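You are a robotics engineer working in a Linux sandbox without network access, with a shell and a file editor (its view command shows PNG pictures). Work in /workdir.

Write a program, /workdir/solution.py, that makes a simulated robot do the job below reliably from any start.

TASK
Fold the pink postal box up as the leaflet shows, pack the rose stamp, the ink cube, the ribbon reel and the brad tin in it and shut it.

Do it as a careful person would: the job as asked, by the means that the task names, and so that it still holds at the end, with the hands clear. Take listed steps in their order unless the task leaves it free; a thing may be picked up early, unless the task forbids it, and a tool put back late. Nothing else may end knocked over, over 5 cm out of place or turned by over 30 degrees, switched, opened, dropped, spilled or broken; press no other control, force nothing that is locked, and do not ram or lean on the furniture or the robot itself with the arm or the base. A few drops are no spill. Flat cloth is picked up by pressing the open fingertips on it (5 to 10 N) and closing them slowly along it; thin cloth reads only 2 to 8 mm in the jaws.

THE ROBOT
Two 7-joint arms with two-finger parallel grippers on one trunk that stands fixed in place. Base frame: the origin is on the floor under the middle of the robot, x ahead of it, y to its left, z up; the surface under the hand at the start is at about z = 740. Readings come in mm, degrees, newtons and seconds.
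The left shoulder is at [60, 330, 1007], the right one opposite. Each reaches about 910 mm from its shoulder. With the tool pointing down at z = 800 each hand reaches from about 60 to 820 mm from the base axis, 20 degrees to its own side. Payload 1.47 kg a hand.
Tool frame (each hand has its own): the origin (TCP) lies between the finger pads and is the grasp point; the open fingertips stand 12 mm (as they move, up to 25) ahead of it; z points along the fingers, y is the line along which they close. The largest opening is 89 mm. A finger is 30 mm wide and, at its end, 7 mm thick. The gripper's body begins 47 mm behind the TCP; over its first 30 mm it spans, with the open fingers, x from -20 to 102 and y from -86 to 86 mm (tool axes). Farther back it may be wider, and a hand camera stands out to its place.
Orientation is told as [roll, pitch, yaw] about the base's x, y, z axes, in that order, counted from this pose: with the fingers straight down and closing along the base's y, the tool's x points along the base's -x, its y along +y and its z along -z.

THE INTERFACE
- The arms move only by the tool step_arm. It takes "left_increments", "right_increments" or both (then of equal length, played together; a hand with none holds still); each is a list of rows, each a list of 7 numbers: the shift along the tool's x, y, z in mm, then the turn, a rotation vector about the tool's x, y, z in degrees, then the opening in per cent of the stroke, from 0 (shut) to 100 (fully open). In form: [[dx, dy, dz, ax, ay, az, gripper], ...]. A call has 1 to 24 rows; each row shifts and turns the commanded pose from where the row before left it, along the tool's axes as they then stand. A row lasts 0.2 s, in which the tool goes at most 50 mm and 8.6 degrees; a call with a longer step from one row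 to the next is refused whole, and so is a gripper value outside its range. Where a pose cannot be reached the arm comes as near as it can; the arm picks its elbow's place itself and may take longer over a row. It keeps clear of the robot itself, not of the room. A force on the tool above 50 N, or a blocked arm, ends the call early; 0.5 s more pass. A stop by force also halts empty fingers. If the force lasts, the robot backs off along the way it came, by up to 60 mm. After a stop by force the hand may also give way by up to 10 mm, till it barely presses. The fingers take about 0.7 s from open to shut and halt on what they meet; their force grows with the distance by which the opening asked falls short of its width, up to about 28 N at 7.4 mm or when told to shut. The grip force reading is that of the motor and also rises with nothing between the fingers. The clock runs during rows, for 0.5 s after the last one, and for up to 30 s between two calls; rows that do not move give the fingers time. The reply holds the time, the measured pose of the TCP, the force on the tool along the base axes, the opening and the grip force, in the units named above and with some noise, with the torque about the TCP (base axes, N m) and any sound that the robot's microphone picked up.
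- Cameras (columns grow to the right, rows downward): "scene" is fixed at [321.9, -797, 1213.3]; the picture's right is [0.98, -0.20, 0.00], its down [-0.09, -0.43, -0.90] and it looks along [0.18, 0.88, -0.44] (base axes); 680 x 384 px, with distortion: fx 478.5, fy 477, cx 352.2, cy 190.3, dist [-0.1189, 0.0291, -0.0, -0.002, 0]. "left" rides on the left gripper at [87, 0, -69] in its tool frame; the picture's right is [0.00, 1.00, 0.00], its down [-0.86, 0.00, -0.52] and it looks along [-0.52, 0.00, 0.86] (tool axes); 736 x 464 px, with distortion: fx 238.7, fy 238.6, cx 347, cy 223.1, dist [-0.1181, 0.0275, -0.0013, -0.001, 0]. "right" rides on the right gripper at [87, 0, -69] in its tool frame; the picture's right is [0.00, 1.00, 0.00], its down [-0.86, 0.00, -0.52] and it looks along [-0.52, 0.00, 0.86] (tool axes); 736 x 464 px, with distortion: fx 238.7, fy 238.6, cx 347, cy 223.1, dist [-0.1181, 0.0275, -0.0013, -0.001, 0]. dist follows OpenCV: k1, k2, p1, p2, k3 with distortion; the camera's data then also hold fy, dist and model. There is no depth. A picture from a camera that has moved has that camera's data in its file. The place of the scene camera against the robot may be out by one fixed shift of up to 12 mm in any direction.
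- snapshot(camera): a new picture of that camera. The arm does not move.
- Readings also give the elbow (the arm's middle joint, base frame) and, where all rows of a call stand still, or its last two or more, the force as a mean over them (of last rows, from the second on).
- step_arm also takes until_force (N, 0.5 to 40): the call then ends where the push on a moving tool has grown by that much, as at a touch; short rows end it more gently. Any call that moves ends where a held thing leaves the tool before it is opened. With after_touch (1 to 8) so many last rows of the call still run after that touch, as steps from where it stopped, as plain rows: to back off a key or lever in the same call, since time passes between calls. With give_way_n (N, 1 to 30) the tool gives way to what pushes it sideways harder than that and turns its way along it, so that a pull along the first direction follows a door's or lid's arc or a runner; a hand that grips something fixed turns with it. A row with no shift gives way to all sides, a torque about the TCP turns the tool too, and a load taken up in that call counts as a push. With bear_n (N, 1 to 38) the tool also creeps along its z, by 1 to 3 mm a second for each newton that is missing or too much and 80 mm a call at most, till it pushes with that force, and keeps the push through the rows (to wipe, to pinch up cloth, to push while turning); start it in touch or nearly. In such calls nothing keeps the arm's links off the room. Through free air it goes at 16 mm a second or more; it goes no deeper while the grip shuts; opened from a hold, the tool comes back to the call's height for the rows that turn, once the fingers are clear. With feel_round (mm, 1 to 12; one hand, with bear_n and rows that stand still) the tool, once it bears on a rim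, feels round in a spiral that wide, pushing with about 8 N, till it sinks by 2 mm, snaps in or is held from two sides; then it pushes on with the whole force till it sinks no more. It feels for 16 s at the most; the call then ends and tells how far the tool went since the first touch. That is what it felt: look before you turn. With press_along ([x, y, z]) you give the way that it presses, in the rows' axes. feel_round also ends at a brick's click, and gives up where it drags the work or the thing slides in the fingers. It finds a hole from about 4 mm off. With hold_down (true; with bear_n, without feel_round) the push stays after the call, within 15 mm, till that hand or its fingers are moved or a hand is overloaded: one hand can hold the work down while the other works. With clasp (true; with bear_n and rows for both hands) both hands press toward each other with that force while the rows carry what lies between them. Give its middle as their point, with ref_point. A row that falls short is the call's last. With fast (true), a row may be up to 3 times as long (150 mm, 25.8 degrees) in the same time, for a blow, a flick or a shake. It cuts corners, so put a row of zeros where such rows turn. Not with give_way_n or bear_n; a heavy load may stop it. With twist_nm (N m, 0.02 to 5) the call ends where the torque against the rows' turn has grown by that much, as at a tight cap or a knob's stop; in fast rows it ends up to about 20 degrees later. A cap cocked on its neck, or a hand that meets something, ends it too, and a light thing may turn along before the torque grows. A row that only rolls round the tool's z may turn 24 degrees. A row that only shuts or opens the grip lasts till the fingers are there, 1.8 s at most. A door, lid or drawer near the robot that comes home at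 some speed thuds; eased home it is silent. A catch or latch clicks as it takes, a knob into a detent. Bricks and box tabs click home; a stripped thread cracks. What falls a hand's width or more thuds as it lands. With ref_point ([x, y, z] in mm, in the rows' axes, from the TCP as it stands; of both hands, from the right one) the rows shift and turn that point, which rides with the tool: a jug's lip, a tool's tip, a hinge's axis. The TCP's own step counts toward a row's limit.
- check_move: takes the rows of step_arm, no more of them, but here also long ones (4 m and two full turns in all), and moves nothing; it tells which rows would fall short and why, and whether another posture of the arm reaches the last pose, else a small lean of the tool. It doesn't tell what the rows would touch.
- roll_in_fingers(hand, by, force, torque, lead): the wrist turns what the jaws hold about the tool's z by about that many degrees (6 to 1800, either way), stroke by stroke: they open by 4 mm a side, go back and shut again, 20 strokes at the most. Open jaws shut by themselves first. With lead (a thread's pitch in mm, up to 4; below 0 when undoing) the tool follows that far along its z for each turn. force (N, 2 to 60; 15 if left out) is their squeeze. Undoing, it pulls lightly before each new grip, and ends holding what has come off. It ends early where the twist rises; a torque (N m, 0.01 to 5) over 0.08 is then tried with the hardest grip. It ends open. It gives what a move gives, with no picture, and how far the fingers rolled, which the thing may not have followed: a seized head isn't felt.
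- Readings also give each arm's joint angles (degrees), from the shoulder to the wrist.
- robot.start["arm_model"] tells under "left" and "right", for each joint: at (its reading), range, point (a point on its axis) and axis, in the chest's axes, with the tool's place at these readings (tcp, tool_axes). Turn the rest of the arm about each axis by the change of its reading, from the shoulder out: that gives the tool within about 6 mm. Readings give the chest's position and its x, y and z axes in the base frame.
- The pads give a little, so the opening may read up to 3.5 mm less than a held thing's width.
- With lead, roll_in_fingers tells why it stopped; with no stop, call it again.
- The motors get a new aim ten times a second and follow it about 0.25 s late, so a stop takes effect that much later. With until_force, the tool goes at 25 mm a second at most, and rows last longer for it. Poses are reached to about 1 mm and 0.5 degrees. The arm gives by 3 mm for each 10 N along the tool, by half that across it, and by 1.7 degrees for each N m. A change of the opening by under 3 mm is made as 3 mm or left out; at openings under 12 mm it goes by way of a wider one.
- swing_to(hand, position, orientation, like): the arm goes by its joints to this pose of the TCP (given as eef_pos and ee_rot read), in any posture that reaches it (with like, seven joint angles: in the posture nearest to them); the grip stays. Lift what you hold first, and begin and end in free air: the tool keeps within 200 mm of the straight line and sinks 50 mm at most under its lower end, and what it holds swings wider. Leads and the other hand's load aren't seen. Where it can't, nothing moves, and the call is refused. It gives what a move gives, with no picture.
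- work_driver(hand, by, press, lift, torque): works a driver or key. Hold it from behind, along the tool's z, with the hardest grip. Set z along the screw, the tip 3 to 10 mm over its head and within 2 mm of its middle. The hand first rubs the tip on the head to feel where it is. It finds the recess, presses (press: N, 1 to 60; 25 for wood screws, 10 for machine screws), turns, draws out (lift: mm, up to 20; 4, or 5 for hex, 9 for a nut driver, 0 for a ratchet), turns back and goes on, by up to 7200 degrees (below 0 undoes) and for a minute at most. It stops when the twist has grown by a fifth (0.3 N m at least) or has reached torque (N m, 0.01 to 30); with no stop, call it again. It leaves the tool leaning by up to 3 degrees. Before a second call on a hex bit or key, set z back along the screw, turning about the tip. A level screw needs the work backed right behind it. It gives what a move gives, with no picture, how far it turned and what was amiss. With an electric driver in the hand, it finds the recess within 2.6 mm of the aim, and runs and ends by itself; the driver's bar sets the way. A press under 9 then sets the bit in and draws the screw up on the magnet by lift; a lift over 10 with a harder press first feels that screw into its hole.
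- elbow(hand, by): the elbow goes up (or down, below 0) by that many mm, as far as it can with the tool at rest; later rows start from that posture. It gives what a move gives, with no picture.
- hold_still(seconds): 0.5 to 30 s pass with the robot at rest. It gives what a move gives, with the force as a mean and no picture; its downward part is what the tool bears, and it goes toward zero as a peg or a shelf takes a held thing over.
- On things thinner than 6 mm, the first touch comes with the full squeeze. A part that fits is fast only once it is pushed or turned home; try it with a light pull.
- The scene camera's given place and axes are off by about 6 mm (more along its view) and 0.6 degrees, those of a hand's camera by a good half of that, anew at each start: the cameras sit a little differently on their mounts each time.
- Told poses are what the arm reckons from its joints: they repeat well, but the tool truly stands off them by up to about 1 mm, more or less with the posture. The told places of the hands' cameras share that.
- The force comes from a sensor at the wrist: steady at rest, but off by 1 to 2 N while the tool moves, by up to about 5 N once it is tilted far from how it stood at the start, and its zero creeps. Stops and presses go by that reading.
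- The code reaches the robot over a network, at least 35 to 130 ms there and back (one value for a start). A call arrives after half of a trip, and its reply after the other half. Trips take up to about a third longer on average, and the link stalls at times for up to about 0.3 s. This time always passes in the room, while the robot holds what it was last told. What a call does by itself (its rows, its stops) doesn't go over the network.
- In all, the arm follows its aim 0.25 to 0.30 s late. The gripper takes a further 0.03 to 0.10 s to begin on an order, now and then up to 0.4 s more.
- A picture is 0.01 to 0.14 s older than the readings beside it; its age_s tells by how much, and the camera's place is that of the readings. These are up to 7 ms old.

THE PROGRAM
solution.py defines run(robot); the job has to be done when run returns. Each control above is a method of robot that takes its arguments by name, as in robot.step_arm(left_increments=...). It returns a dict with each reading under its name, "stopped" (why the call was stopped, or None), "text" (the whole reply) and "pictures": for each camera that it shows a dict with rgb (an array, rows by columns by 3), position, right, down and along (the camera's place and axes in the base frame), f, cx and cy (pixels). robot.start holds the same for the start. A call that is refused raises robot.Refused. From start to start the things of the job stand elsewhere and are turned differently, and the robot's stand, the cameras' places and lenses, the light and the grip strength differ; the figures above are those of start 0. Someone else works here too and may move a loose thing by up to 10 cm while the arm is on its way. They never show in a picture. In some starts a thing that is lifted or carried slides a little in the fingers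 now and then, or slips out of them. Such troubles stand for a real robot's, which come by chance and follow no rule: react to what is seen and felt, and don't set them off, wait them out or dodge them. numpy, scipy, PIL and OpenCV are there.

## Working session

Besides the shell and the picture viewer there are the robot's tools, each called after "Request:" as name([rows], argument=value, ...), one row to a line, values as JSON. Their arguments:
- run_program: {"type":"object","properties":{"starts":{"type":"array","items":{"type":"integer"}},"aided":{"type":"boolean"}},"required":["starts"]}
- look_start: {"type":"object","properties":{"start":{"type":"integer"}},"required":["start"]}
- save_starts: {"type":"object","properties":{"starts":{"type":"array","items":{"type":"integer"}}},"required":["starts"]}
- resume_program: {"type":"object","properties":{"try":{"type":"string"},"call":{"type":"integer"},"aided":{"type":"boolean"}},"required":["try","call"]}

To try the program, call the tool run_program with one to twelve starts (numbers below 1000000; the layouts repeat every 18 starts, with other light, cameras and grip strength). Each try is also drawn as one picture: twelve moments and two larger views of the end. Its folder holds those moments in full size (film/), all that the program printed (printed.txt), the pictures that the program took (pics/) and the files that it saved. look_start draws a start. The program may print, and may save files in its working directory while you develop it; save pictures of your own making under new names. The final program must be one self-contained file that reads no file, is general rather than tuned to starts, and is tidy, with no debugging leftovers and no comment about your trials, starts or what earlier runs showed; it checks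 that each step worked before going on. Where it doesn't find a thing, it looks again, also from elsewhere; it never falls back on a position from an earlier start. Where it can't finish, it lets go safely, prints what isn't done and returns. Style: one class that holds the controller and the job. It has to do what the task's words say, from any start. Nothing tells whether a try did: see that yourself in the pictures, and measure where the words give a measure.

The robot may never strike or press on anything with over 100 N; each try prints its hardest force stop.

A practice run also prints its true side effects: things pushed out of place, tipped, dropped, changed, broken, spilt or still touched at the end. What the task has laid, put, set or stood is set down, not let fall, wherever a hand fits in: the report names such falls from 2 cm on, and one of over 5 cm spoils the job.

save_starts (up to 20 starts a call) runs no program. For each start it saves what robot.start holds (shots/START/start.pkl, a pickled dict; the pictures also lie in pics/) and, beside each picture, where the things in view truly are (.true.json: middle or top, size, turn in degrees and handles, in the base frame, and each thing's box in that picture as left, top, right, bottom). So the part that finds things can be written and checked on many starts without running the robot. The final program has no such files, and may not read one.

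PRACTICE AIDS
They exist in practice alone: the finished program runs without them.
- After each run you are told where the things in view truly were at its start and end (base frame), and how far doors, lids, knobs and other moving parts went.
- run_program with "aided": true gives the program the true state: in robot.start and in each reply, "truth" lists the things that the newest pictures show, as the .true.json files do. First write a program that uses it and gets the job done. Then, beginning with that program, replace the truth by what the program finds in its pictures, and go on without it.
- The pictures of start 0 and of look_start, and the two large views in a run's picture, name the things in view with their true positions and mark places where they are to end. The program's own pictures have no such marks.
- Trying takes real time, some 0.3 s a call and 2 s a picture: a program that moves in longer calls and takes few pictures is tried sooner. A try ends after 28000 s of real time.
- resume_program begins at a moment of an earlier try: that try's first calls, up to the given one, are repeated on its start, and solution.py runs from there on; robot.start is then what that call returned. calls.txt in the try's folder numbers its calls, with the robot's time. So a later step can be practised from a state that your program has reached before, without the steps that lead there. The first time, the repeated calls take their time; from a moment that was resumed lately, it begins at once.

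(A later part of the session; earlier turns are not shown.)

View /tmp/a.png

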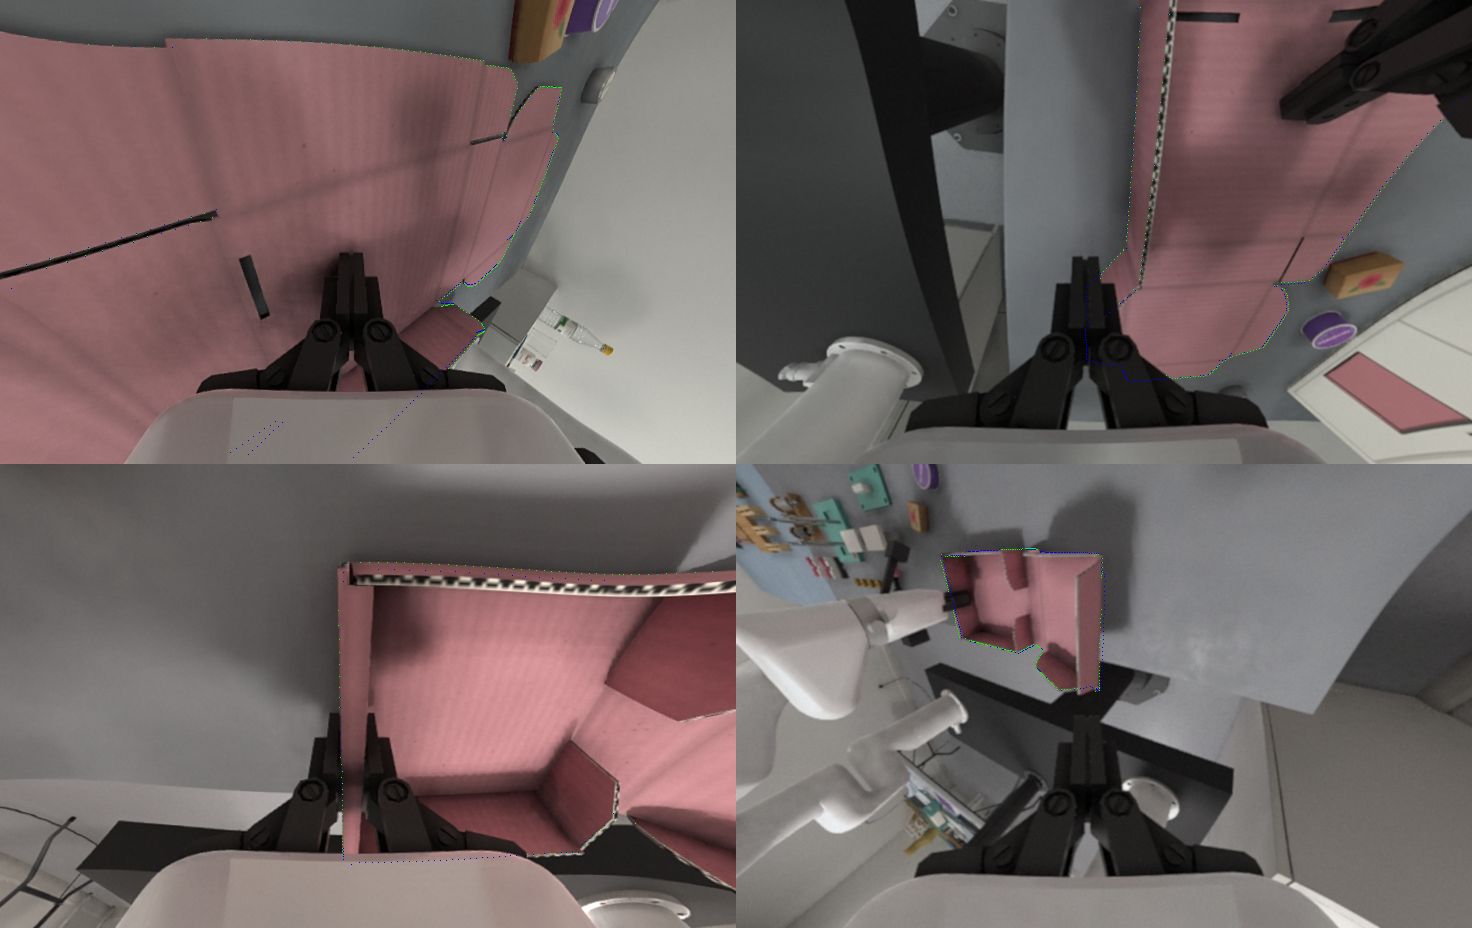

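```bash
cd /workdir; ls; wc -l src/*.py
```

```text
dev
pics
runs
shots
solution.py
src
start0
  140 src/a_head.py
  241 src/b_motion.py
  260 src/c_vision.py
   74 src/d_table.py
  258 src/e_setup.py
  438 src/f_fold.py
 1411 total
```

```bash
cd /workdir; cat src/a_head.py src/b_motion.py
```

```text
"""Folds the pink postal box, packs the four things in it and shuts it.

Lengths are in mm, angles in degrees, forces in N. Most moves are laid out in the box
frame: its origin is on the table under the middle of the box's floor, x points away
from the robot, y toward the front wall and z up. Where the lid lies to the robot's left,
that frame is a mirror image and the two hands swap their parts.
"""
import re
from collections import namedtuple
from itertools import product

import cv2
import numpy as np
from scipy import ndimage
from scipy.spatial import cKDTree
from scipy.spatial.transform import Rotation

X, Y, Z = np.eye(3)
HANDS = ('left', 'right')
SIGN = {'left': 1, 'right': -1, 'far': 1, 'near': -1, 'front': 1, 'back': -1}
TABLE = 740.0
STROKE = 88.7
TOOL_DOWN = np.diag([-1.0, 1.0, -1.0])
JOINT_STIFFNESS = np.array([1700, 1100, 760, 850, 420, 600, 600]) * 1000.0

# Where the left hand looks from: x, y, height over the table and yaw.
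SURVEY = [(390, 170, 324, 0), (470, 190, 294, 90), (590, 150, 294, 180), (480, 130, 214, 180)]
WIDER_SURVEY = [(540, 350, 294, 180), (420, 380, 324, 90), (340, 190, 324, 90)]

# The room on the table that folding takes, as x and y ranges. The blank fills the first four.
WORK_ROOM = np.array([(-135, 145, -140, 140), (-124, 124, -290, 0), (-76, 76, -332, 0),
                      (-82, 82, 0, 192), (0, 50, 0, 232), (0, 172, -70, -15), (-42, 42, -460, 0)])

Pose = namedtuple('Pose', 'position axes gap')

# `height` and `part` tell how high and how large the part is that shows the thing's colour.
Thing = namedtuple('Thing', 'length width round height part radius berth')
THINGS = {
    'rose stamp': Thing(50, 36, False, 17, 1, 31, (-33, -35)),
    'ink cube': Thing(35, 35, False, 17, 1, 25, (33, -36)),
    'ribbon reel': Thing(50, 50, True, 16, .92, 25, (-33, 30)),
    'brad tin': Thing(44, 44, True, 20, .8, 22, (34, 28)),
}


def vec(*values):
    return np.array(values, float)


def unit(v):
    return v / np.linalg.norm(v, axis=-1, keepdims=True)


def cos_sin(angle):
    return np.cos(np.radians(angle)), np.sin(np.radians(angle))


def turn(axis, angle):
    return Rotation.from_rotvec(np.multiply(axis, np.radians(angle))).as_matrix()


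def wrap(angle, period=360):
    return (angle + period / 2) % period - period / 2


def sweep(start, end, step):
    """Even steps of at most `step` from `start` (left out) to `end`."""
    return np.linspace(start, end, int(np.ceil(abs(end - start) / step)) + 1)[1:]


def tool(yaw=0, lean=(0, 0)):
    """The axes of a tool that is turned by `yaw` and whose wrist then leans toward x and y."""
    return turn((-lean[1], lean[0], 0), 1) @ turn(Z, yaw) @ TOOL_DOWN


def tool_along(x, z):
    return np.stack([x, np.cross(z, x), z], 1)


def bearings(hand, axes):
    """The yaw and lean of base-frame tool axes, the yaw within the range of that wrist."""
    wrist = -axes[:, 2]
    lean = wrist[:2] / (np.hypot(*wrist[:2]) + 1e-9) * np.degrees(np.arccos(min(wrist[2], 1)))
    upright = TOOL_DOWN @ tool(0, lean).T @ axes @ TOOL_DOWN
    yaw, middle = np.degrees(np.arctan2(upright[1, 0], upright[0, 0])), 145 * SIGN[hand]
    return vec(middle + wrap(yaw - middle), *lean)


def tip_lead(gap):
    """How far the fingertips stand ahead of the TCP."""
    return np.interp(gap / STROKE, [0, .25, .5, .75, 1], [24.5, 25.3, 23.8, 19.6, 12.2])


def hand_blocks(gap):
    """The hand as blocks in its tool frame: x range, half width along y and z range."""
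    return [(-15, 15, gap / 2 + 12, -16, tip_lead(gap)), (-15, 15, gap / 2 + 21, -35, -16),
            (-20, 20, 48 + .4 * gap, -75, -35), (-35, 35, 50, -250, -45),
            (20, 102, 20, -98, -55), (-57, -35, 25, -115, -80)]


def lid_frame(back, lid=0):
    """The lid's crease, the way along the lid and its inner normal at these fold angles."""
    c, s = cos_sin(back)
    crease = vec(0, -81.5 - 51.1 * c, 1.5 + 51.1 * s)
    c, s = cos_sin(back + lid)
    return crease, vec(0, -c, s), vec(0, s, c)


def cut_pattern():
    """The blank's panels as name: (parent, point on its crease, way out, flat outline)."""
    def both(half):
        return half + [(-x, y) for x, y in half[::-1]]

    panels = {
        'floor': (None, None, None, both([(81.5, -81.5), (81.5, 81.5)])),
        'front': ('floor', (0, 81.5), Y, both([(81.5, 81.5), (81.5, 132.6)])),
        'rim': ('front', (0, 132.6), Y, both([(78.6, 132.6), (78.6, 139.4)])),
        'inner': ('rim', (0, 139.4), Y, both([(78.6, 139.4), (76.1, 188.1)])),
        'back': ('floor', (0, -81.5), -Y, both([(81.5, -132.6), (81.5, -81.5)])),
        'lid': ('back', (0, -132.6), -Y, both([(77, -285.5), (77, -132.6)])),
        'flap': ('lid', (0, -285.5), -Y, both([(61, -328.9), (73, -285.5)])),
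    }
    wall = [(81.5, -78.3), (132.5, -78.3), (132.5, 78.3), (81.5, 78.3)]
    ear = [(84, 78.3), (130.5, 78.3), (130.5, 117.5), (120.6, 137.6), (84, 137.6)]
    wing = [(77, -137.6), (77, -280), (120, -262.8), (120, -186), (114, -174),
            (107.5, -162.6), (98, -149.6), (88, -141.4)]
    for side in ('near', 'far'):
        sx = SIGN[side]
        panels[side] = ('floor', (81.5 * sx, 0), X * sx, [(x * sx, y) for x, y in wall])
        panels[f'{side} wing'] = ('lid', (77 * sx, 0), X * sx, [(x * sx, y) for x, y in wing])
        for end in ('back', 'front'):
            sy = SIGN[end]
            outline = [(x * sx, y * sy) for x, y in ear]
            panels[f'{side} {end} ear'] = (side, (0, 78.3 * sy), Y * sy, outline)
    return panels


PANELS = cut_pattern()


class BoxPacker:
    """The controller and the job."""

    def __init__(self, robot):
        self.robot = robot
        self.now = robot.start
        self.arm_model = robot.start['arm_model']
        self.told = {hand: self.pose(hand) for hand in HANDS}
        self.tare = {hand: np.zeros(3) for hand in HANDS}
        self.sounds = ''
        self.holding = None
        self.carrying = self.way_back = None
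        self.front_hand, self.back_hand = HANDS
        self.mirror = 1
        self.set_place((0, 0, 0))
        self.angles = dict.fromkeys(PANELS, 0.0)
        self.loose = []
        self.tray_made = False
        self.edges = {name: self.panel_edges(name) for name in PANELS}
        self.mounts = {hand: np.zeros(6) for hand in HANDS}
        self.whites = {}
        self.things = {}
        self.clutter = np.zeros((0, 3))
        self.table_edge = None

    # ------------------------------------------------------------------ poses and forces

    def pose(self, hand):
        turned = Rotation.from_euler('xyz', self.now[f'{hand}_ee_rot'], degrees=True).as_matrix()
        return Pose(vec(*self.now[f'{hand}_eef_pos']), turned @ TOOL_DOWN,
                    self.now[f'{hand}_grip_width'])

    def at(self, point, axes, gap=0, offset=(0, 0, 0)):
        """The pose that puts the fingertips' middle, or a point at `offset` from it in tool
        axes, at a point of the box frame."""
        tcp = point - axes @ (offset + Z * tip_lead(gap))
        return Pose(self.to_base(tcp), self.axes @ axes * (1, self.mirror, 1), gap)

    def tip(self, hand, offset=(0, 0, 0)):
        position, axes, gap = self.pose(hand)
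        return self.to_box(position + axes * (1, self.mirror, 1) @ (offset + Z * tip_lead(gap)))

    def force(self, hand):
        return (self.now[f'{hand}_wrist_force'] - self.tare[hand]) @ self.axes

    def give(self, hand, force):
        """How far the arm gives, in the base frame, under a force on its fingertips."""
        model, (position, axes, _) = self.arm_model[hand], self.pose(hand)
        frame, origin = np.transpose(self.now['chest axes']), vec(*self.now['chest position'])
        levers = []
        for axis, point, zero, angle in zip(model['axis'], model['point'], model['at'],
                                            self.now[f'{hand}_joint angles']):
            axis, point = frame @ axis, frame @ point + origin
            bend = turn(axis, angle - zero)
            frame, origin = bend @ frame, bend @ (origin - point) + point
            levers.append(np.cross(axis, position + 24 * axes[:, 2] - point))
        compliance = np.transpose(levers) / JOINT_STIFFNESS @ levers + .14 * np.eye(3)
        return compliance @ self.axes @ force

    def loaded(self, hand, pose, force):
        """The aim that brings the hand to `pose` against this force on it."""
        return pose._replace(position=pose.position - self.give(hand, force))

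    def bearing(self, hand, force):
        """The aim at which a hand that rests on something feels this force."""
        return self.loaded(hand, self.told[hand], force - self.force(hand))

    def shifted(self, hand, shift):
        return self.told[hand]._replace(position=self.told[hand].position + self.axes @ shift)

    # ------------------------------------------------------------------ moving

    @staticmethod
    def divide(start, path, step):
        """Fills in poses so that no step of the path is too long for one row."""
        poses = []
        for end in path:
            shift = end.position - start.position
            spin = Rotation.from_matrix(start.axes.T @ end.axes).as_rotvec(degrees=True)
            count = int(max(np.linalg.norm(shift) / step, np.linalg.norm(spin) / 8.2) - 1e-6) + 1
            poses += [Pose(start.position + shift * part, start.axes @ turn(spin, part), end.gap)
                      for part in np.arange(1, count + 1) / count]
            start = end
        return poses

    @staticmethod
    def increments(start, path):
        rows = []
        for end in path:
            shift = (end.position - start.position) @ start.axes
            spin = Rotation.from_matrix(start.axes.T @ end.axes).as_rotvec(degrees=True)
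            rows.append(np.r_[shift, spin, np.clip(100 * end.gap / STROKE, 0, 100)].tolist())
            start = end
        return rows

    def take(self, reply):
        self.now = reply
        self.sounds += str(reply.get('heard', ''))
        return reply['stopped']

    def sync(self, *hands):
        for hand in hands:
            self.told[hand] = self.pose(hand)._replace(gap=self.told[hand].gap)

    def move(self, paths, step=45, **options):
        """Plays a path of poses with each given hand. Returns whether a touch ended it.

        Card that slides off a finger stops a call like a dropped thing does. The paths
        then go on, and a hand that was pressing presses again.
        """
        restarts = 0
        while paths:
            paths = {hand: self.divide(self.told[hand], path, step) for hand, path in paths.items()}
            count = min(24, max(map(len, paths.values())))
            rows = {}
            for hand, path in paths.items():
                part = (path + path[-1:] * count)[:count]
                rows[f'{hand}_increments'] = self.increments(self.told[hand], part)
            stopped = self.take(self.robot.step_arm(**rows, **options))
            self.told.update({hand: path[:count][-1] for hand, path in paths.items()})
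            if not stopped:
                self.check_arrival(*paths)
                paths = {hand: path[count:] for hand, path in paths.items() if path[count:]}
                continue
            aims, restarts = dict(self.told), restarts + 1
            self.sync(*HANDS)
            touched = 'as much as was asked' in stopped
            if not touched and (self.carrying or restarts > 5 or 'left the tool' not in stopped):
                raise RuntimeError(stopped)
            for hand in set(HANDS) - set(paths):
                if np.linalg.norm(aims[hand].position - self.told[hand].position) > 2:
                    self.go(hand, aims[hand])
            if touched:
                return True
            row = int(re.search(r'row (\d+)', stopped)[1])
            paths = {hand: path[row - 1:] or path[-1:] for hand, path in paths.items()}
        return False

    def check_arrival(self, *hands):
        for hand in hands:
            aim, pose = self.told[hand], self.pose(hand)
            miss = pose.position - aim.position - self.give(hand, self.force(hand))
            askew = np.degrees(Rotation.from_matrix(aim.axes.T @ pose.axes).magnitude())
            if np.linalg.norm(miss) > 12 or askew > 8:
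                self.sync(hand)
                raise RuntimeError(f'the {hand} hand fell short of its aim')

    def go(self, hand, *path, **options):
        return self.move({hand: path}, **options)

    def wait(self, seconds):
        self.take(self.robot.hold_still(seconds=seconds))

    def grip(self, hand, gap):
        """Sets the jaws and returns the opening that they reach."""
        self.go(hand, *[self.told[hand]._replace(gap=gap)] * 3)
        return self.pose(hand).gap

    def settle(self, hand):
        """With the hand in free air, takes its measured pose and force as the new zero."""
        self.go(hand, self.told[hand])
        self.sync(hand)
        self.tare[hand] = vec(*self.now[f'{hand}_wrist_force'])

    def lower(self, hand, pose, force=4):
        """Brings a hand down to a pose with care for what may be in its way."""
        if self.go(hand, pose, step=5, until_force=force):
            raise RuntimeError(f'something is in the way of the {hand} hand')

    # ------------------------------------------------------------------ keeping clear

    def obstacles(self, without=None):
        """The tops of all that stands on the table, as base-frame points."""
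        tops = [self.clutter]
        for name, (axes, shift) in self.panel_frames().items():
            rim = self.edges[name][2]
            flat = np.concatenate([rim, *((rim[::3] - rim.mean(0)) * part + rim.mean(0)
                                          for part in (.25, .5, .75))])
            points = flat @ axes.T + shift
            tops.append(self.to_base(points[points[:, 2] > 6]))
        for name, (x, y, _) in self.things.items():
            if name != without:
                ring = np.transpose([*cos_sin(np.arange(0, 360, 15)), np.zeros(24)])
                tops += [ring * THINGS[name].radius * part + (x, y, TABLE + 24) for part in (.4, .95)]
        return np.concatenate(tops)

    @staticmethod
    def clearance(pose, tops):
        """How far the hand in this pose stays from posts that reach up to these points."""
        tops, least = tops[(abs(tops[:, :2] - pose.position[:2]) < 200).all(1)], 50
        for x0, x1, y, z0, z1 in hand_blocks(pose.gap):
            middle, half = vec(x0 + x1, 0, z0 + z1) / 2, vec(x1 - x0, 2 * y, z1 - z0) / 2
            level = (pose.position + pose.axes @ middle)[2]
            local = (np.minimum(tops, (np.inf, np.inf, level)) - pose.position) @ pose.axes
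            least = (abs(local - middle) - half).max(1).min(initial=least)
        return least

    def reaches(self, hand, pose):
        """Whether the arm's length and its wrist's turn suffice for a pose."""
        shoulder = vec(60, 330 * SIGN[hand], 0) + self.now['chest position']
        arm = pose.position - 247 * pose.axes[:, 2] - shoulder
        along = arm @ pose.axes[:, 2]
        length = np.hypot(along, np.sqrt(arm @ arm - along ** 2) - 76)
        yaw = SIGN[hand] * bearings(hand, pose.axes)[0]
        heading = SIGN[hand] * np.degrees(np.arctan2(arm[1], arm[0]))
        return length < 632 and -20 < yaw < 310 and abs(yaw - heading - 180) < 150

    def route(self, hand, goal, height):
        """The way to `goal` that crosses over as low as is safe, with the fingertips at
        `height` at least, and that turns the tool the way its wrist allows."""
        start, tops = self.told[hand], self.obstacles(self.carrying)
        for level in np.arange(height, 290, 20) + TABLE + 24:
            ends = [np.r_[pose.position[:2], max(pose.position[2], level), bearings(hand, pose.axes)]
                    for pose in (start, goal)]
            change = ends[1] - ends[0]
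            count = max(np.linalg.norm(change[:3]) / 44, np.linalg.norm(change[3:]) / 7.5)
            poses = [Pose(stage[:3], tool(stage[3], stage[4:]), goal.gap)
                     for stage in np.linspace(*ends, int(count) + 2)]
            if all(self.clearance(pose, tops) > 14 for pose in poses):
                break
        return [poses[0]._replace(gap=start.gap), *poses[1:], goal]

    def travel(self, goals, height=75):
        """Takes hands through free air to their goals."""
        self.move({hand: self.route(hand, goal, height) for hand, goal in goals.items()})
        self.move({hand: [goal] for hand, goal in goals.items()})
        self.sync(*goals)
        self.tare.update({hand: vec(*self.now[f'{hand}_wrist_force']) for hand in goals})

    def park(self, hand):
        """Takes a hand out of the other one's way."""
        pose = Pose(vec(380, 400 * SIGN[hand], TABLE + 290), tool(180), 0)
        if np.linalg.norm(self.told[hand].position - pose.position) > 10:
            self.travel({hand: pose})

    def withdraw(self, hand, distance):
        """Draws a hand back along its fingers."""
        pose = self.pose(hand)._replace(gap=self.told[hand].gap)
        self.go(hand, *(pose._replace(position=pose.position - far * pose.axes[:, 2])
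                        for far in (3, 12, distance)), step=30)
```

```bash
cd /workdir; cat src/c_vision.py src/d_table.py
```

```text
    # ------------------------------------------------------------------ the box's model

    def set_place(self, place):
        """Puts the box frame at `place`: x, y and turn in the base frame."""
        self.place = np.array(place, float)
        self.origin = vec(place[0], place[1], TABLE)
        self.axes = turn(Z, place[2]) @ np.diag([1, self.mirror, 1])

    def to_box(self, points):
        return (points - self.origin) @ self.axes

    def to_base(self, points):
        return self.origin + np.asarray(points, float) @ self.axes.T

    def panel_frames(self):
        """For each panel, the turn and shift that take its flat outline to where it is."""
        frames = {'floor': (np.eye(3), np.zeros(3))}
        for name, (parent, crease, out, _) in list(PANELS.items())[1:]:
            axes, shift = frames[parent]
            fold, pivot = turn(np.cross(out, Z), self.angles[name]), vec(*crease, 1.5)
            frames[name] = (axes @ fold, shift + axes @ (pivot - fold @ pivot))
        return frames

    @staticmethod
    def panel_edges(name):
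        """A panel's corners and edge normals, and points along its edges with their
        normals and with a mark on those that lie on a crease."""
        corners = np.array(PANELS[name][3], float)
        spans = np.roll(corners, -1, 0) - corners
        normals = unit(spans[:, ::-1] * [1, -1])
        normals *= np.sign(((corners - corners.mean(0)) * normals).sum(1))[:, None]
        creases = [(c, out[:2]) for n, (parent, c, out, _) in PANELS.items()
                   if parent and name in (n, parent)]
        rows = []
        for corner, span, normal in zip(corners, spans, normals):
            length = np.linalg.norm(span)
            creased = any(abs(normal @ out) > .999 and abs((corner - c) @ out) < .1
                          for c, out in creases)
            for along in np.arange(3, length - 2.9, 4):
                x, y = corner + span * along / length
                tab = 3 * (name == 'inner' and normal[1] > .9 and 25 < abs(x) < 61)
                rows.append([x, y + tab, 1.5, *normal, 0, creased])
        rows = np.array(rows)
        return corners, normals, rows[:, :3], rows[:, 3:6], rows[:, 6] > 0

    def depths(self, eye, points, frames):
        """How far along the rays from `eye` to `points` (1 = there) each panel is hit."""
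        depths = {}
        for name, (axes, shift) in frames.items():
            corners, normals = self.edges[name][:2]
            start, rays = (eye - shift) @ axes, (points - eye) @ axes
            face = 3.0 if start[2] > 1.5 else 0.0
            depth = (face - start[2]) / (rays[:, 2] + 1e-9)
            hits = start[:2] + rays[:, :2] * depth[:, None]
            inside = (hits @ normals.T < (corners * normals).sum(1) + .5).all(1)
            depths[name] = np.where(inside & (depth > 0), depth, np.inf)
        return depths

    # ------------------------------------------------------------------ seeing the box

    def snap(self, hand):
        return self.develop(self.robot.snapshot(camera=hand)['pictures'][hand], hand)

    def develop(self, picture, hand):
        """Balances a picture's colours on the gripper's white body and rates them for pink."""
        if hand not in self.whites:
            body = picture['rgb'][-24:, 250:450].reshape(-1, 3).mean(0)
            self.whites[hand] = body / body.mean()
        colour = cv2.GaussianBlur((picture['rgb'] / self.whites[hand]).astype(np.float32), (0, 0), .9)
        red, green, blue = np.moveaxis(colour, 2, 0)
        pink = (red - green - .5 * np.abs(blue - green - .13 * (red - green))) / (colour.sum(2) + 15)
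        rows, columns = np.mgrid[4:pink.shape[0]:8, 4:pink.shape[1]:8].reshape(2, -1)
        lens = np.array([[picture['f'], 0, picture['cx']], [0, picture['fy'], picture['cy']], Z])
        rays = cv2.undistortPoints(np.c_[columns, rows] * 1.0, lens, vec(*picture['dist']))[:, 0]
        votes = np.where(pink > .06, 1, -.5 * (colour.sum(2) > 110))[rows, columns]
        return dict(picture, hand=hand, colour=colour, pink=pink, votes=votes,
                    rays=np.c_[rays, np.ones(len(rays))])

    def camera(self, view):
        """A view's place and axes, corrected by what is known of the camera's mount."""
        axes = np.array([view['right'], view['down'], view['along']], float)
        mount = self.mounts[view['hand']]
        return view['position'] + mount[:3] @ axes, turn(mount[3:], 1) @ axes

    def project(self, view, points):
        """The pixels of base-frame points; those outside the field of view get -1000."""
        position, axes = self.camera(view)
        x, y, z = np.moveaxis((points - position) @ axes.T, -1, 0)
        x, y = x / np.maximum(z, 1), y / np.maximum(z, 1)
        k1, k2, p1, p2, k3 = view['dist']
        r2 = x * x + y * y
        gain = 1 + r2 * (k1 + r2 * (k2 + r2 * k3))
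        u = view['f'] * (x * gain + 2 * p1 * x * y + p2 * (r2 + 2 * x * x)) + view['cx']
        v = view['fy'] * (y * gain + p1 * (r2 + 2 * y * y) + 2 * p2 * x * y) + view['cy']
        return np.where(((z > 1) & (r2 < 4))[..., None], np.stack([u, v], -1), -1000)

    @staticmethod
    def sample(image, pixels, outside=np.nan):
        return cv2.remap(image, pixels.astype(np.float32), None, cv2.INTER_LINEAR,
                         borderValue=[outside] * 3)

    def borders(self, view):
        """The points of the model at which pink should end in this view: their panels,
        their flat places, their pixels and the way out of the pink in the picture."""
        eye, frames = self.to_box(self.camera(view)[0]), self.panel_frames()
        parts = []
        for name, (axes, shift) in frames.items():
            _, _, flat, normals, creased = self.edges[name]
            rays = flat - (eye - shift) @ axes
            pixel = np.linalg.norm(rays, axis=1, keepdims=True) / view['f']
            along = np.cross(normals, Z)
            out = unit(np.cross(rays, along))
            out *= np.sign((out * normals).sum(1, keepdims=True))
            flat = flat + np.where(creased[:, None], 1.5 * out, -1.5 * Z * np.sign(rays[:, 2:]))
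            fluted = ~creased & (-3 * (unit(rays) * normals).sum(1) > 2 * pixel[:, 0])
            parts.append((np.full(len(flat), name), flat, flat @ axes.T + shift,
                          out @ axes.T * pixel, along @ axes.T, fluted))
        names, flat, points, out, along, fluted = map(np.concatenate, zip(*parts))
        within = self.depths(eye, points - 4 * out, frames)
        own = np.select([names == name for name in within], list(within.values()))
        beyond = np.min(list(self.depths(eye, points + 3 * out, frames).values()), 0)
        pixels, ahead, aside = (self.project(view, self.to_base(points + step))
                                for step in (0, along, out))
        normals = (ahead - pixels)[:, ::-1] * [1, -1]
        normals *= ((aside - pixels) * normals).sum(1, keepdims=True)
        keep = (np.isfinite(own) & (own <= np.min(list(within.values()), 0))
                & (beyond > np.where(fluted, 1.05, 1e6)) & normals.any(1)
                & (pixels > 5).all(1) & (pixels < vec(*view['pink'].shape[::-1]) - 6).all(1))
        return names[keep], flat[keep], pixels[keep], unit(normals[keep])

    def match(self, view, reach):
        """Pairs the model's border points with where pink ends within `reach` pixels."""
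        names, flat, pixels, normals = self.borders(view)
        if not len(names):
            return names, flat, pixels, normals, np.zeros(0)
        steps = np.arange(-reach - 4, reach + 4.1, .5)
        line = pixels[:, None] + steps[:, None] * normals[:, None]
        pink = np.nan_to_num(self.sample(view['pink'], line))
        amount = pink * self.sample(view['colour'], line).sum(2)
        drop = np.nan_to_num(amount[:, 4:-10] - amount[:, 10:-4])
        peak = ((drop[:, 1:-1] >= np.maximum(drop[:, :-2], drop[:, 2:]))
                & (drop[:, 1:-1] > np.maximum(5, .45 * amount[:, 5:-11])) & (pink[:, 4:-12] > .06)
                & (np.minimum(pink[:, 11:-5], pink[:, 15:-1]) < .055))
        worth = peak * drop[:, 1:-1] / (1 + (steps[8:-8] / reach) ** 2)
        rows, best = np.arange(len(names)), worth.argmax(1)
        before, top, after = (drop[rows, best + i] for i in range(3))
        offsets = steps[8 + best] + .25 * (after - before) / (2 * top - before - after + 1e-6)
        keep = peak[rows, best]
        found = pixels + offsets[:, None] * normals
        return names[keep], flat[keep], found[keep], normals[keep], offsets[keep]

    def fit(self, views, free=(), mounts=False, reaches=(10, 6, 3, 2, 2)):
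        """Fits the box's place, the `free` panels' angles and, if asked, the cameras'
        mounts to the views. Returns how many border points agree with the result."""
        def load(state):
            self.set_place(state[:3])
            self.angles.update(zip(free, state[3:]))
            if mounts:
                self.mounts = dict(zip(HANDS, state[-12:].reshape(2, 6)))

        def errors(state):
            load(state)
            frames, parts = self.panel_frames(), []
            for view, (names, flat, found, normals, _) in zip(views, matches):
                points = flat.copy()
                for name in set(names):
                    points[names == name] = flat[names == name] @ frames[name][0].T + frames[name][1]
                pixels = self.project(view, self.to_base(points))
                parts.append(((pixels - found) * normals).sum(1))
            return np.concatenate(parts)

        guess = vec(*self.place, *(self.angles[name] for name in free))
        spread = vec(10, 10, 3, *[5] * len(free))
        state = guess.copy()
        if mounts:
            state = np.r_[state, self.mounts['left'], self.mounts['right']]
            guess, spread = np.r_[guess, np.zeros(12)], np.r_[spread, ([2] * 3 + [.4] * 3) * 2]
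        for reach in reaches:
            matches = [self.match(view, reach) for view in views]
            error = errors(state)
            slopes = np.stack([errors(state + d) - error for d in np.eye(len(state)) * .02], 1) / .02
            step = np.zeros(len(state))
            for _ in range(6):
                weight = 1 / (1 + ((error + slopes @ step) / (reach / 3)) ** 2)
                normal = slopes.T * weight @ slopes + np.diag(spread ** -2)
                step = np.linalg.solve(normal, (guess - state) / spread ** 2 - slopes.T * weight @ error)
            state = state + step
            load(state)
        return int((np.abs(errors(state)) < 1).sum())

    def cover(self, views):
        """The share of the pink in the views that the model covers, less what else it covers."""
        frames, covered = self.panel_frames(), 0
        for view in views:
            position, axes = self.camera(view)
            depths = self.depths(self.to_box(position), self.to_box(position + view['rays'] @ axes), frames)
            covered += view['votes'] @ np.isfinite(np.min(list(depths.values()), 0))
        return covered / (1 + sum((view['votes'] > 0).sum() for view in views))

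    def scan(self, views, name):
        """Tries all angles of a panel, and leaves the expected one only for good reason."""
        expected, scores = self.angles[name], {}
        for angle in expected + np.arange(-180, 180, 5):
            if -45 < angle < 125:
                self.angles[name] = angle
                scores[angle] = self.cover(views) - 1e-4 * abs(angle - expected)
        self.angles[name] = max(scores, key=scores.get)

    def search(self, views):
        """Slides and turns the model for as long as it then covers more of the pink."""
        best, place = self.cover(views), self.place
        for size in (40, 20, 10, 5, 2.5):
            for _ in range(8):
                start = place
                for step in np.r_[np.eye(3), -np.eye(3)] * (size, size, size / 3):
                    self.set_place(place + step)
                    if (score := self.cover(views)) > best:
                        best, place = score, self.place
                if place is start:
                    break
        self.set_place(place)

    def look(self, *unsure):
        """Finds the box anew with both hands' cameras. The `unsure` panels may stand anyhow."""
        self.track([self.snap(hand) for hand in HANDS], unsure)

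    def track(self, views, unsure=()):
        self.loose += [name for name in unsure if name not in self.loose]
        for name in unsure:
            self.scan(views, name)
        if self.cover(views) < .8:
            self.search(views)
            for name in unsure:
                self.scan(views, name)
        if self.fit(views, self.loose) < 40 or self.cover(views) < .6:
            raise RuntimeError('the box is not seen well enough')

    @staticmethod
    def table_grid(height, cell=4, middle=(520, 0), reach=(420, 720)):
        """Base-frame points at a height over the table, rows along x, columns along y."""
        x, y = np.mgrid[-reach[0]:reach[0]:cell, -reach[1]:reach[1]:cell]
        return np.stack([x + middle[0], y + middle[1], np.full(x.shape, TABLE + height)], -1)

    def find_blank(self, views):
        """Searches the table for the flat blank's outline. Returns its middle and turn."""
        grid = self.table_grid(3)
        votes = np.array([self.sample(view['pink'], self.project(view, grid)) for view in views])
        pink = np.where((votes > .05).any(0), 1., np.where(np.isnan(votes).all(0), 0., -1.))
        best = (0, None)
        for yaw in range(-180, 180, 3):
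            shape = np.zeros((181, 181), np.uint8)
            for *_, outline in PANELS.values():
                corners = np.array(outline) @ turn(Z, yaw)[:2, :2].T / 4 + 90
                cv2.fillPoly(shape, [np.round(corners[:, ::-1]).astype(np.int32)], 1)
            ring = cv2.dilate(shape, np.ones((9, 9))) - shape
            score = cv2.filter2D(pink, -1, (shape - 2. * ring) / (shape + 2 * ring).sum(),
                                 borderType=cv2.BORDER_CONSTANT)
            if score.max() > best[0]:
                best = (score.max(), vec(*grid.reshape(-1, 3)[score.argmax(), :2], yaw))
        return best[1] if best[0] > .6 else None

    # ------------------------------------------------------------------ seeing the rest

    @staticmethod
    def likeness(name, colour):
        """How much each pixel has the colour of the named thing, from 0 to 1."""
        total = colour.sum(2) + 15
        red, green, blue = np.moveaxis(colour, 2, 0) / total
        if name == 'rose stamp':
            margin = np.minimum(red - blue - .1, 2 * (green - blue - .035))
        elif name == 'ink cube':
            margin = green - np.maximum(red, blue) - .035
        elif name == 'ribbon reel':
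            margin = np.minimum(blue - green - .08, 2 * (red - green - .015))
        else:
            bright = total / (cv2.blur(total, (81, 81)) + 1) - 1.1
            margin = np.min([bright / 4, 3 * (red - blue), 2 * (.06 - abs(red - green)),
                             2 * (.11 - red + blue)], 0)
        return np.clip(.5 + margin / .05, 0, 1).astype(np.float32)

    def spot(self, name, views, cell=3, floor=0, **area):
        """Searches the views for a thing. Returns x, y and turn, or None."""
        length, width, is_round, height, part = THINGS[name][:5]
        grid = self.table_grid(floor + height, cell, **area)
        maps = [self.sample(self.likeness(name, view['colour']), self.project(view, grid), 0)
                for view in views]
        x, y = np.mgrid[-42:43:cell, -42:43:cell]
        best = (.4, None)
        for yaw in [0] if is_round else np.arange(0, 180 if length > width else 90, 3 * cell):
            c, s = cos_sin(yaw)
            outside = (np.hypot(x, y) - part * length / 2 if is_round else
                       np.maximum(abs(c * x + s * y) - length / 2, abs(c * y - s * x) - width / 2))
            inside = np.clip(.5 - outside / cell, 0, 1)
            ring = (1 - inside) * (outside < 12)
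            kernel = inside / inside.sum() - 1.3 * ring / ring.sum()
            scores = np.sort([cv2.filter2D(image, -1, kernel) for image in maps], 0)[-2:].mean(0)
            if scores.max() > best[0]:
                best = (scores.max(), vec(*grid.reshape(-1, 3)[scores.argmax(), :2], yaw))
        return best[1]

    def map_table(self, views):
        """Finds the table's near edge and how high other things may stand on it."""
        grid = self.table_grid(0)
        flat = self.to_box(grid)
        blank = np.min(list(self.depths(1000 * Z, flat.reshape(-1, 3), self.panel_frames()).values()), 0)
        known = ndimage.distance_transform_edt(np.isinf(blank).reshape(grid.shape[:2])) * 4 < 14
        for place in self.things.values():
            known |= np.linalg.norm(grid[..., :2] - place[:2], axis=2) < 46
        about = ~known & (ndimage.distance_transform_edt(~known) < 8)
        marks, steps = [], []
        for view in views:
            pixels = self.project(view, grid)
            clear = pixels[..., 1] < np.minimum(215 + .6 * abs(pixels[..., 0] - view['cx']), 350)
            colour = np.where(clear[..., None], self.sample(view['colour'], pixels), np.nan)
            shade = np.log(colour + 8)
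            if np.isfinite(shade[about]).sum() < 300:
                continue
            odd = shade - np.nanmedian(shade[about], 0)
            slope = [np.gradient(shade, axis=axis) for axis in (0, 1)]
            marks.append(np.where(np.isnan(odd).any(2), np.nan,
                                  (np.ptp(odd, axis=2) > .16) | (odd.mean(2) > .36)
                                  | (np.hypot(*slope).max(2) > .09)))
            usable = ~known & (abs(grid[..., 1]) < 420) & (ndimage.minimum_filter(colour.sum(2), 3) > 45)
            step = np.nan_to_num(slope[0] * usable[..., None])
            steps.append(abs(step.clip(-.04, .04).mean(1)).sum(1))
        xs = grid[:, 0, 0]
        edge = np.sort(steps, 0)[:-1].sum(0) * (xs < self.place[0] - 40)
        self.table_edge = xs[edge > .6 * edge.max()].max()
        seen = np.isfinite(marks).sum(0)
        clutter = (np.nansum(marks, 0) > .5 * seen) & ~known & (grid[..., 0] > self.table_edge + 12)
        clutter = ndimage.binary_fill_holes(ndimage.binary_closing(clutter, iterations=2))
        clutter = ndimage.binary_opening(clutter)
        grid[..., 2] += np.clip(1.6 * 4 * ndimage.distance_transform_edt(clutter), 45, 250)
        self.clutter = grid[::2, ::2][clutter[::2, ::2]]
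```

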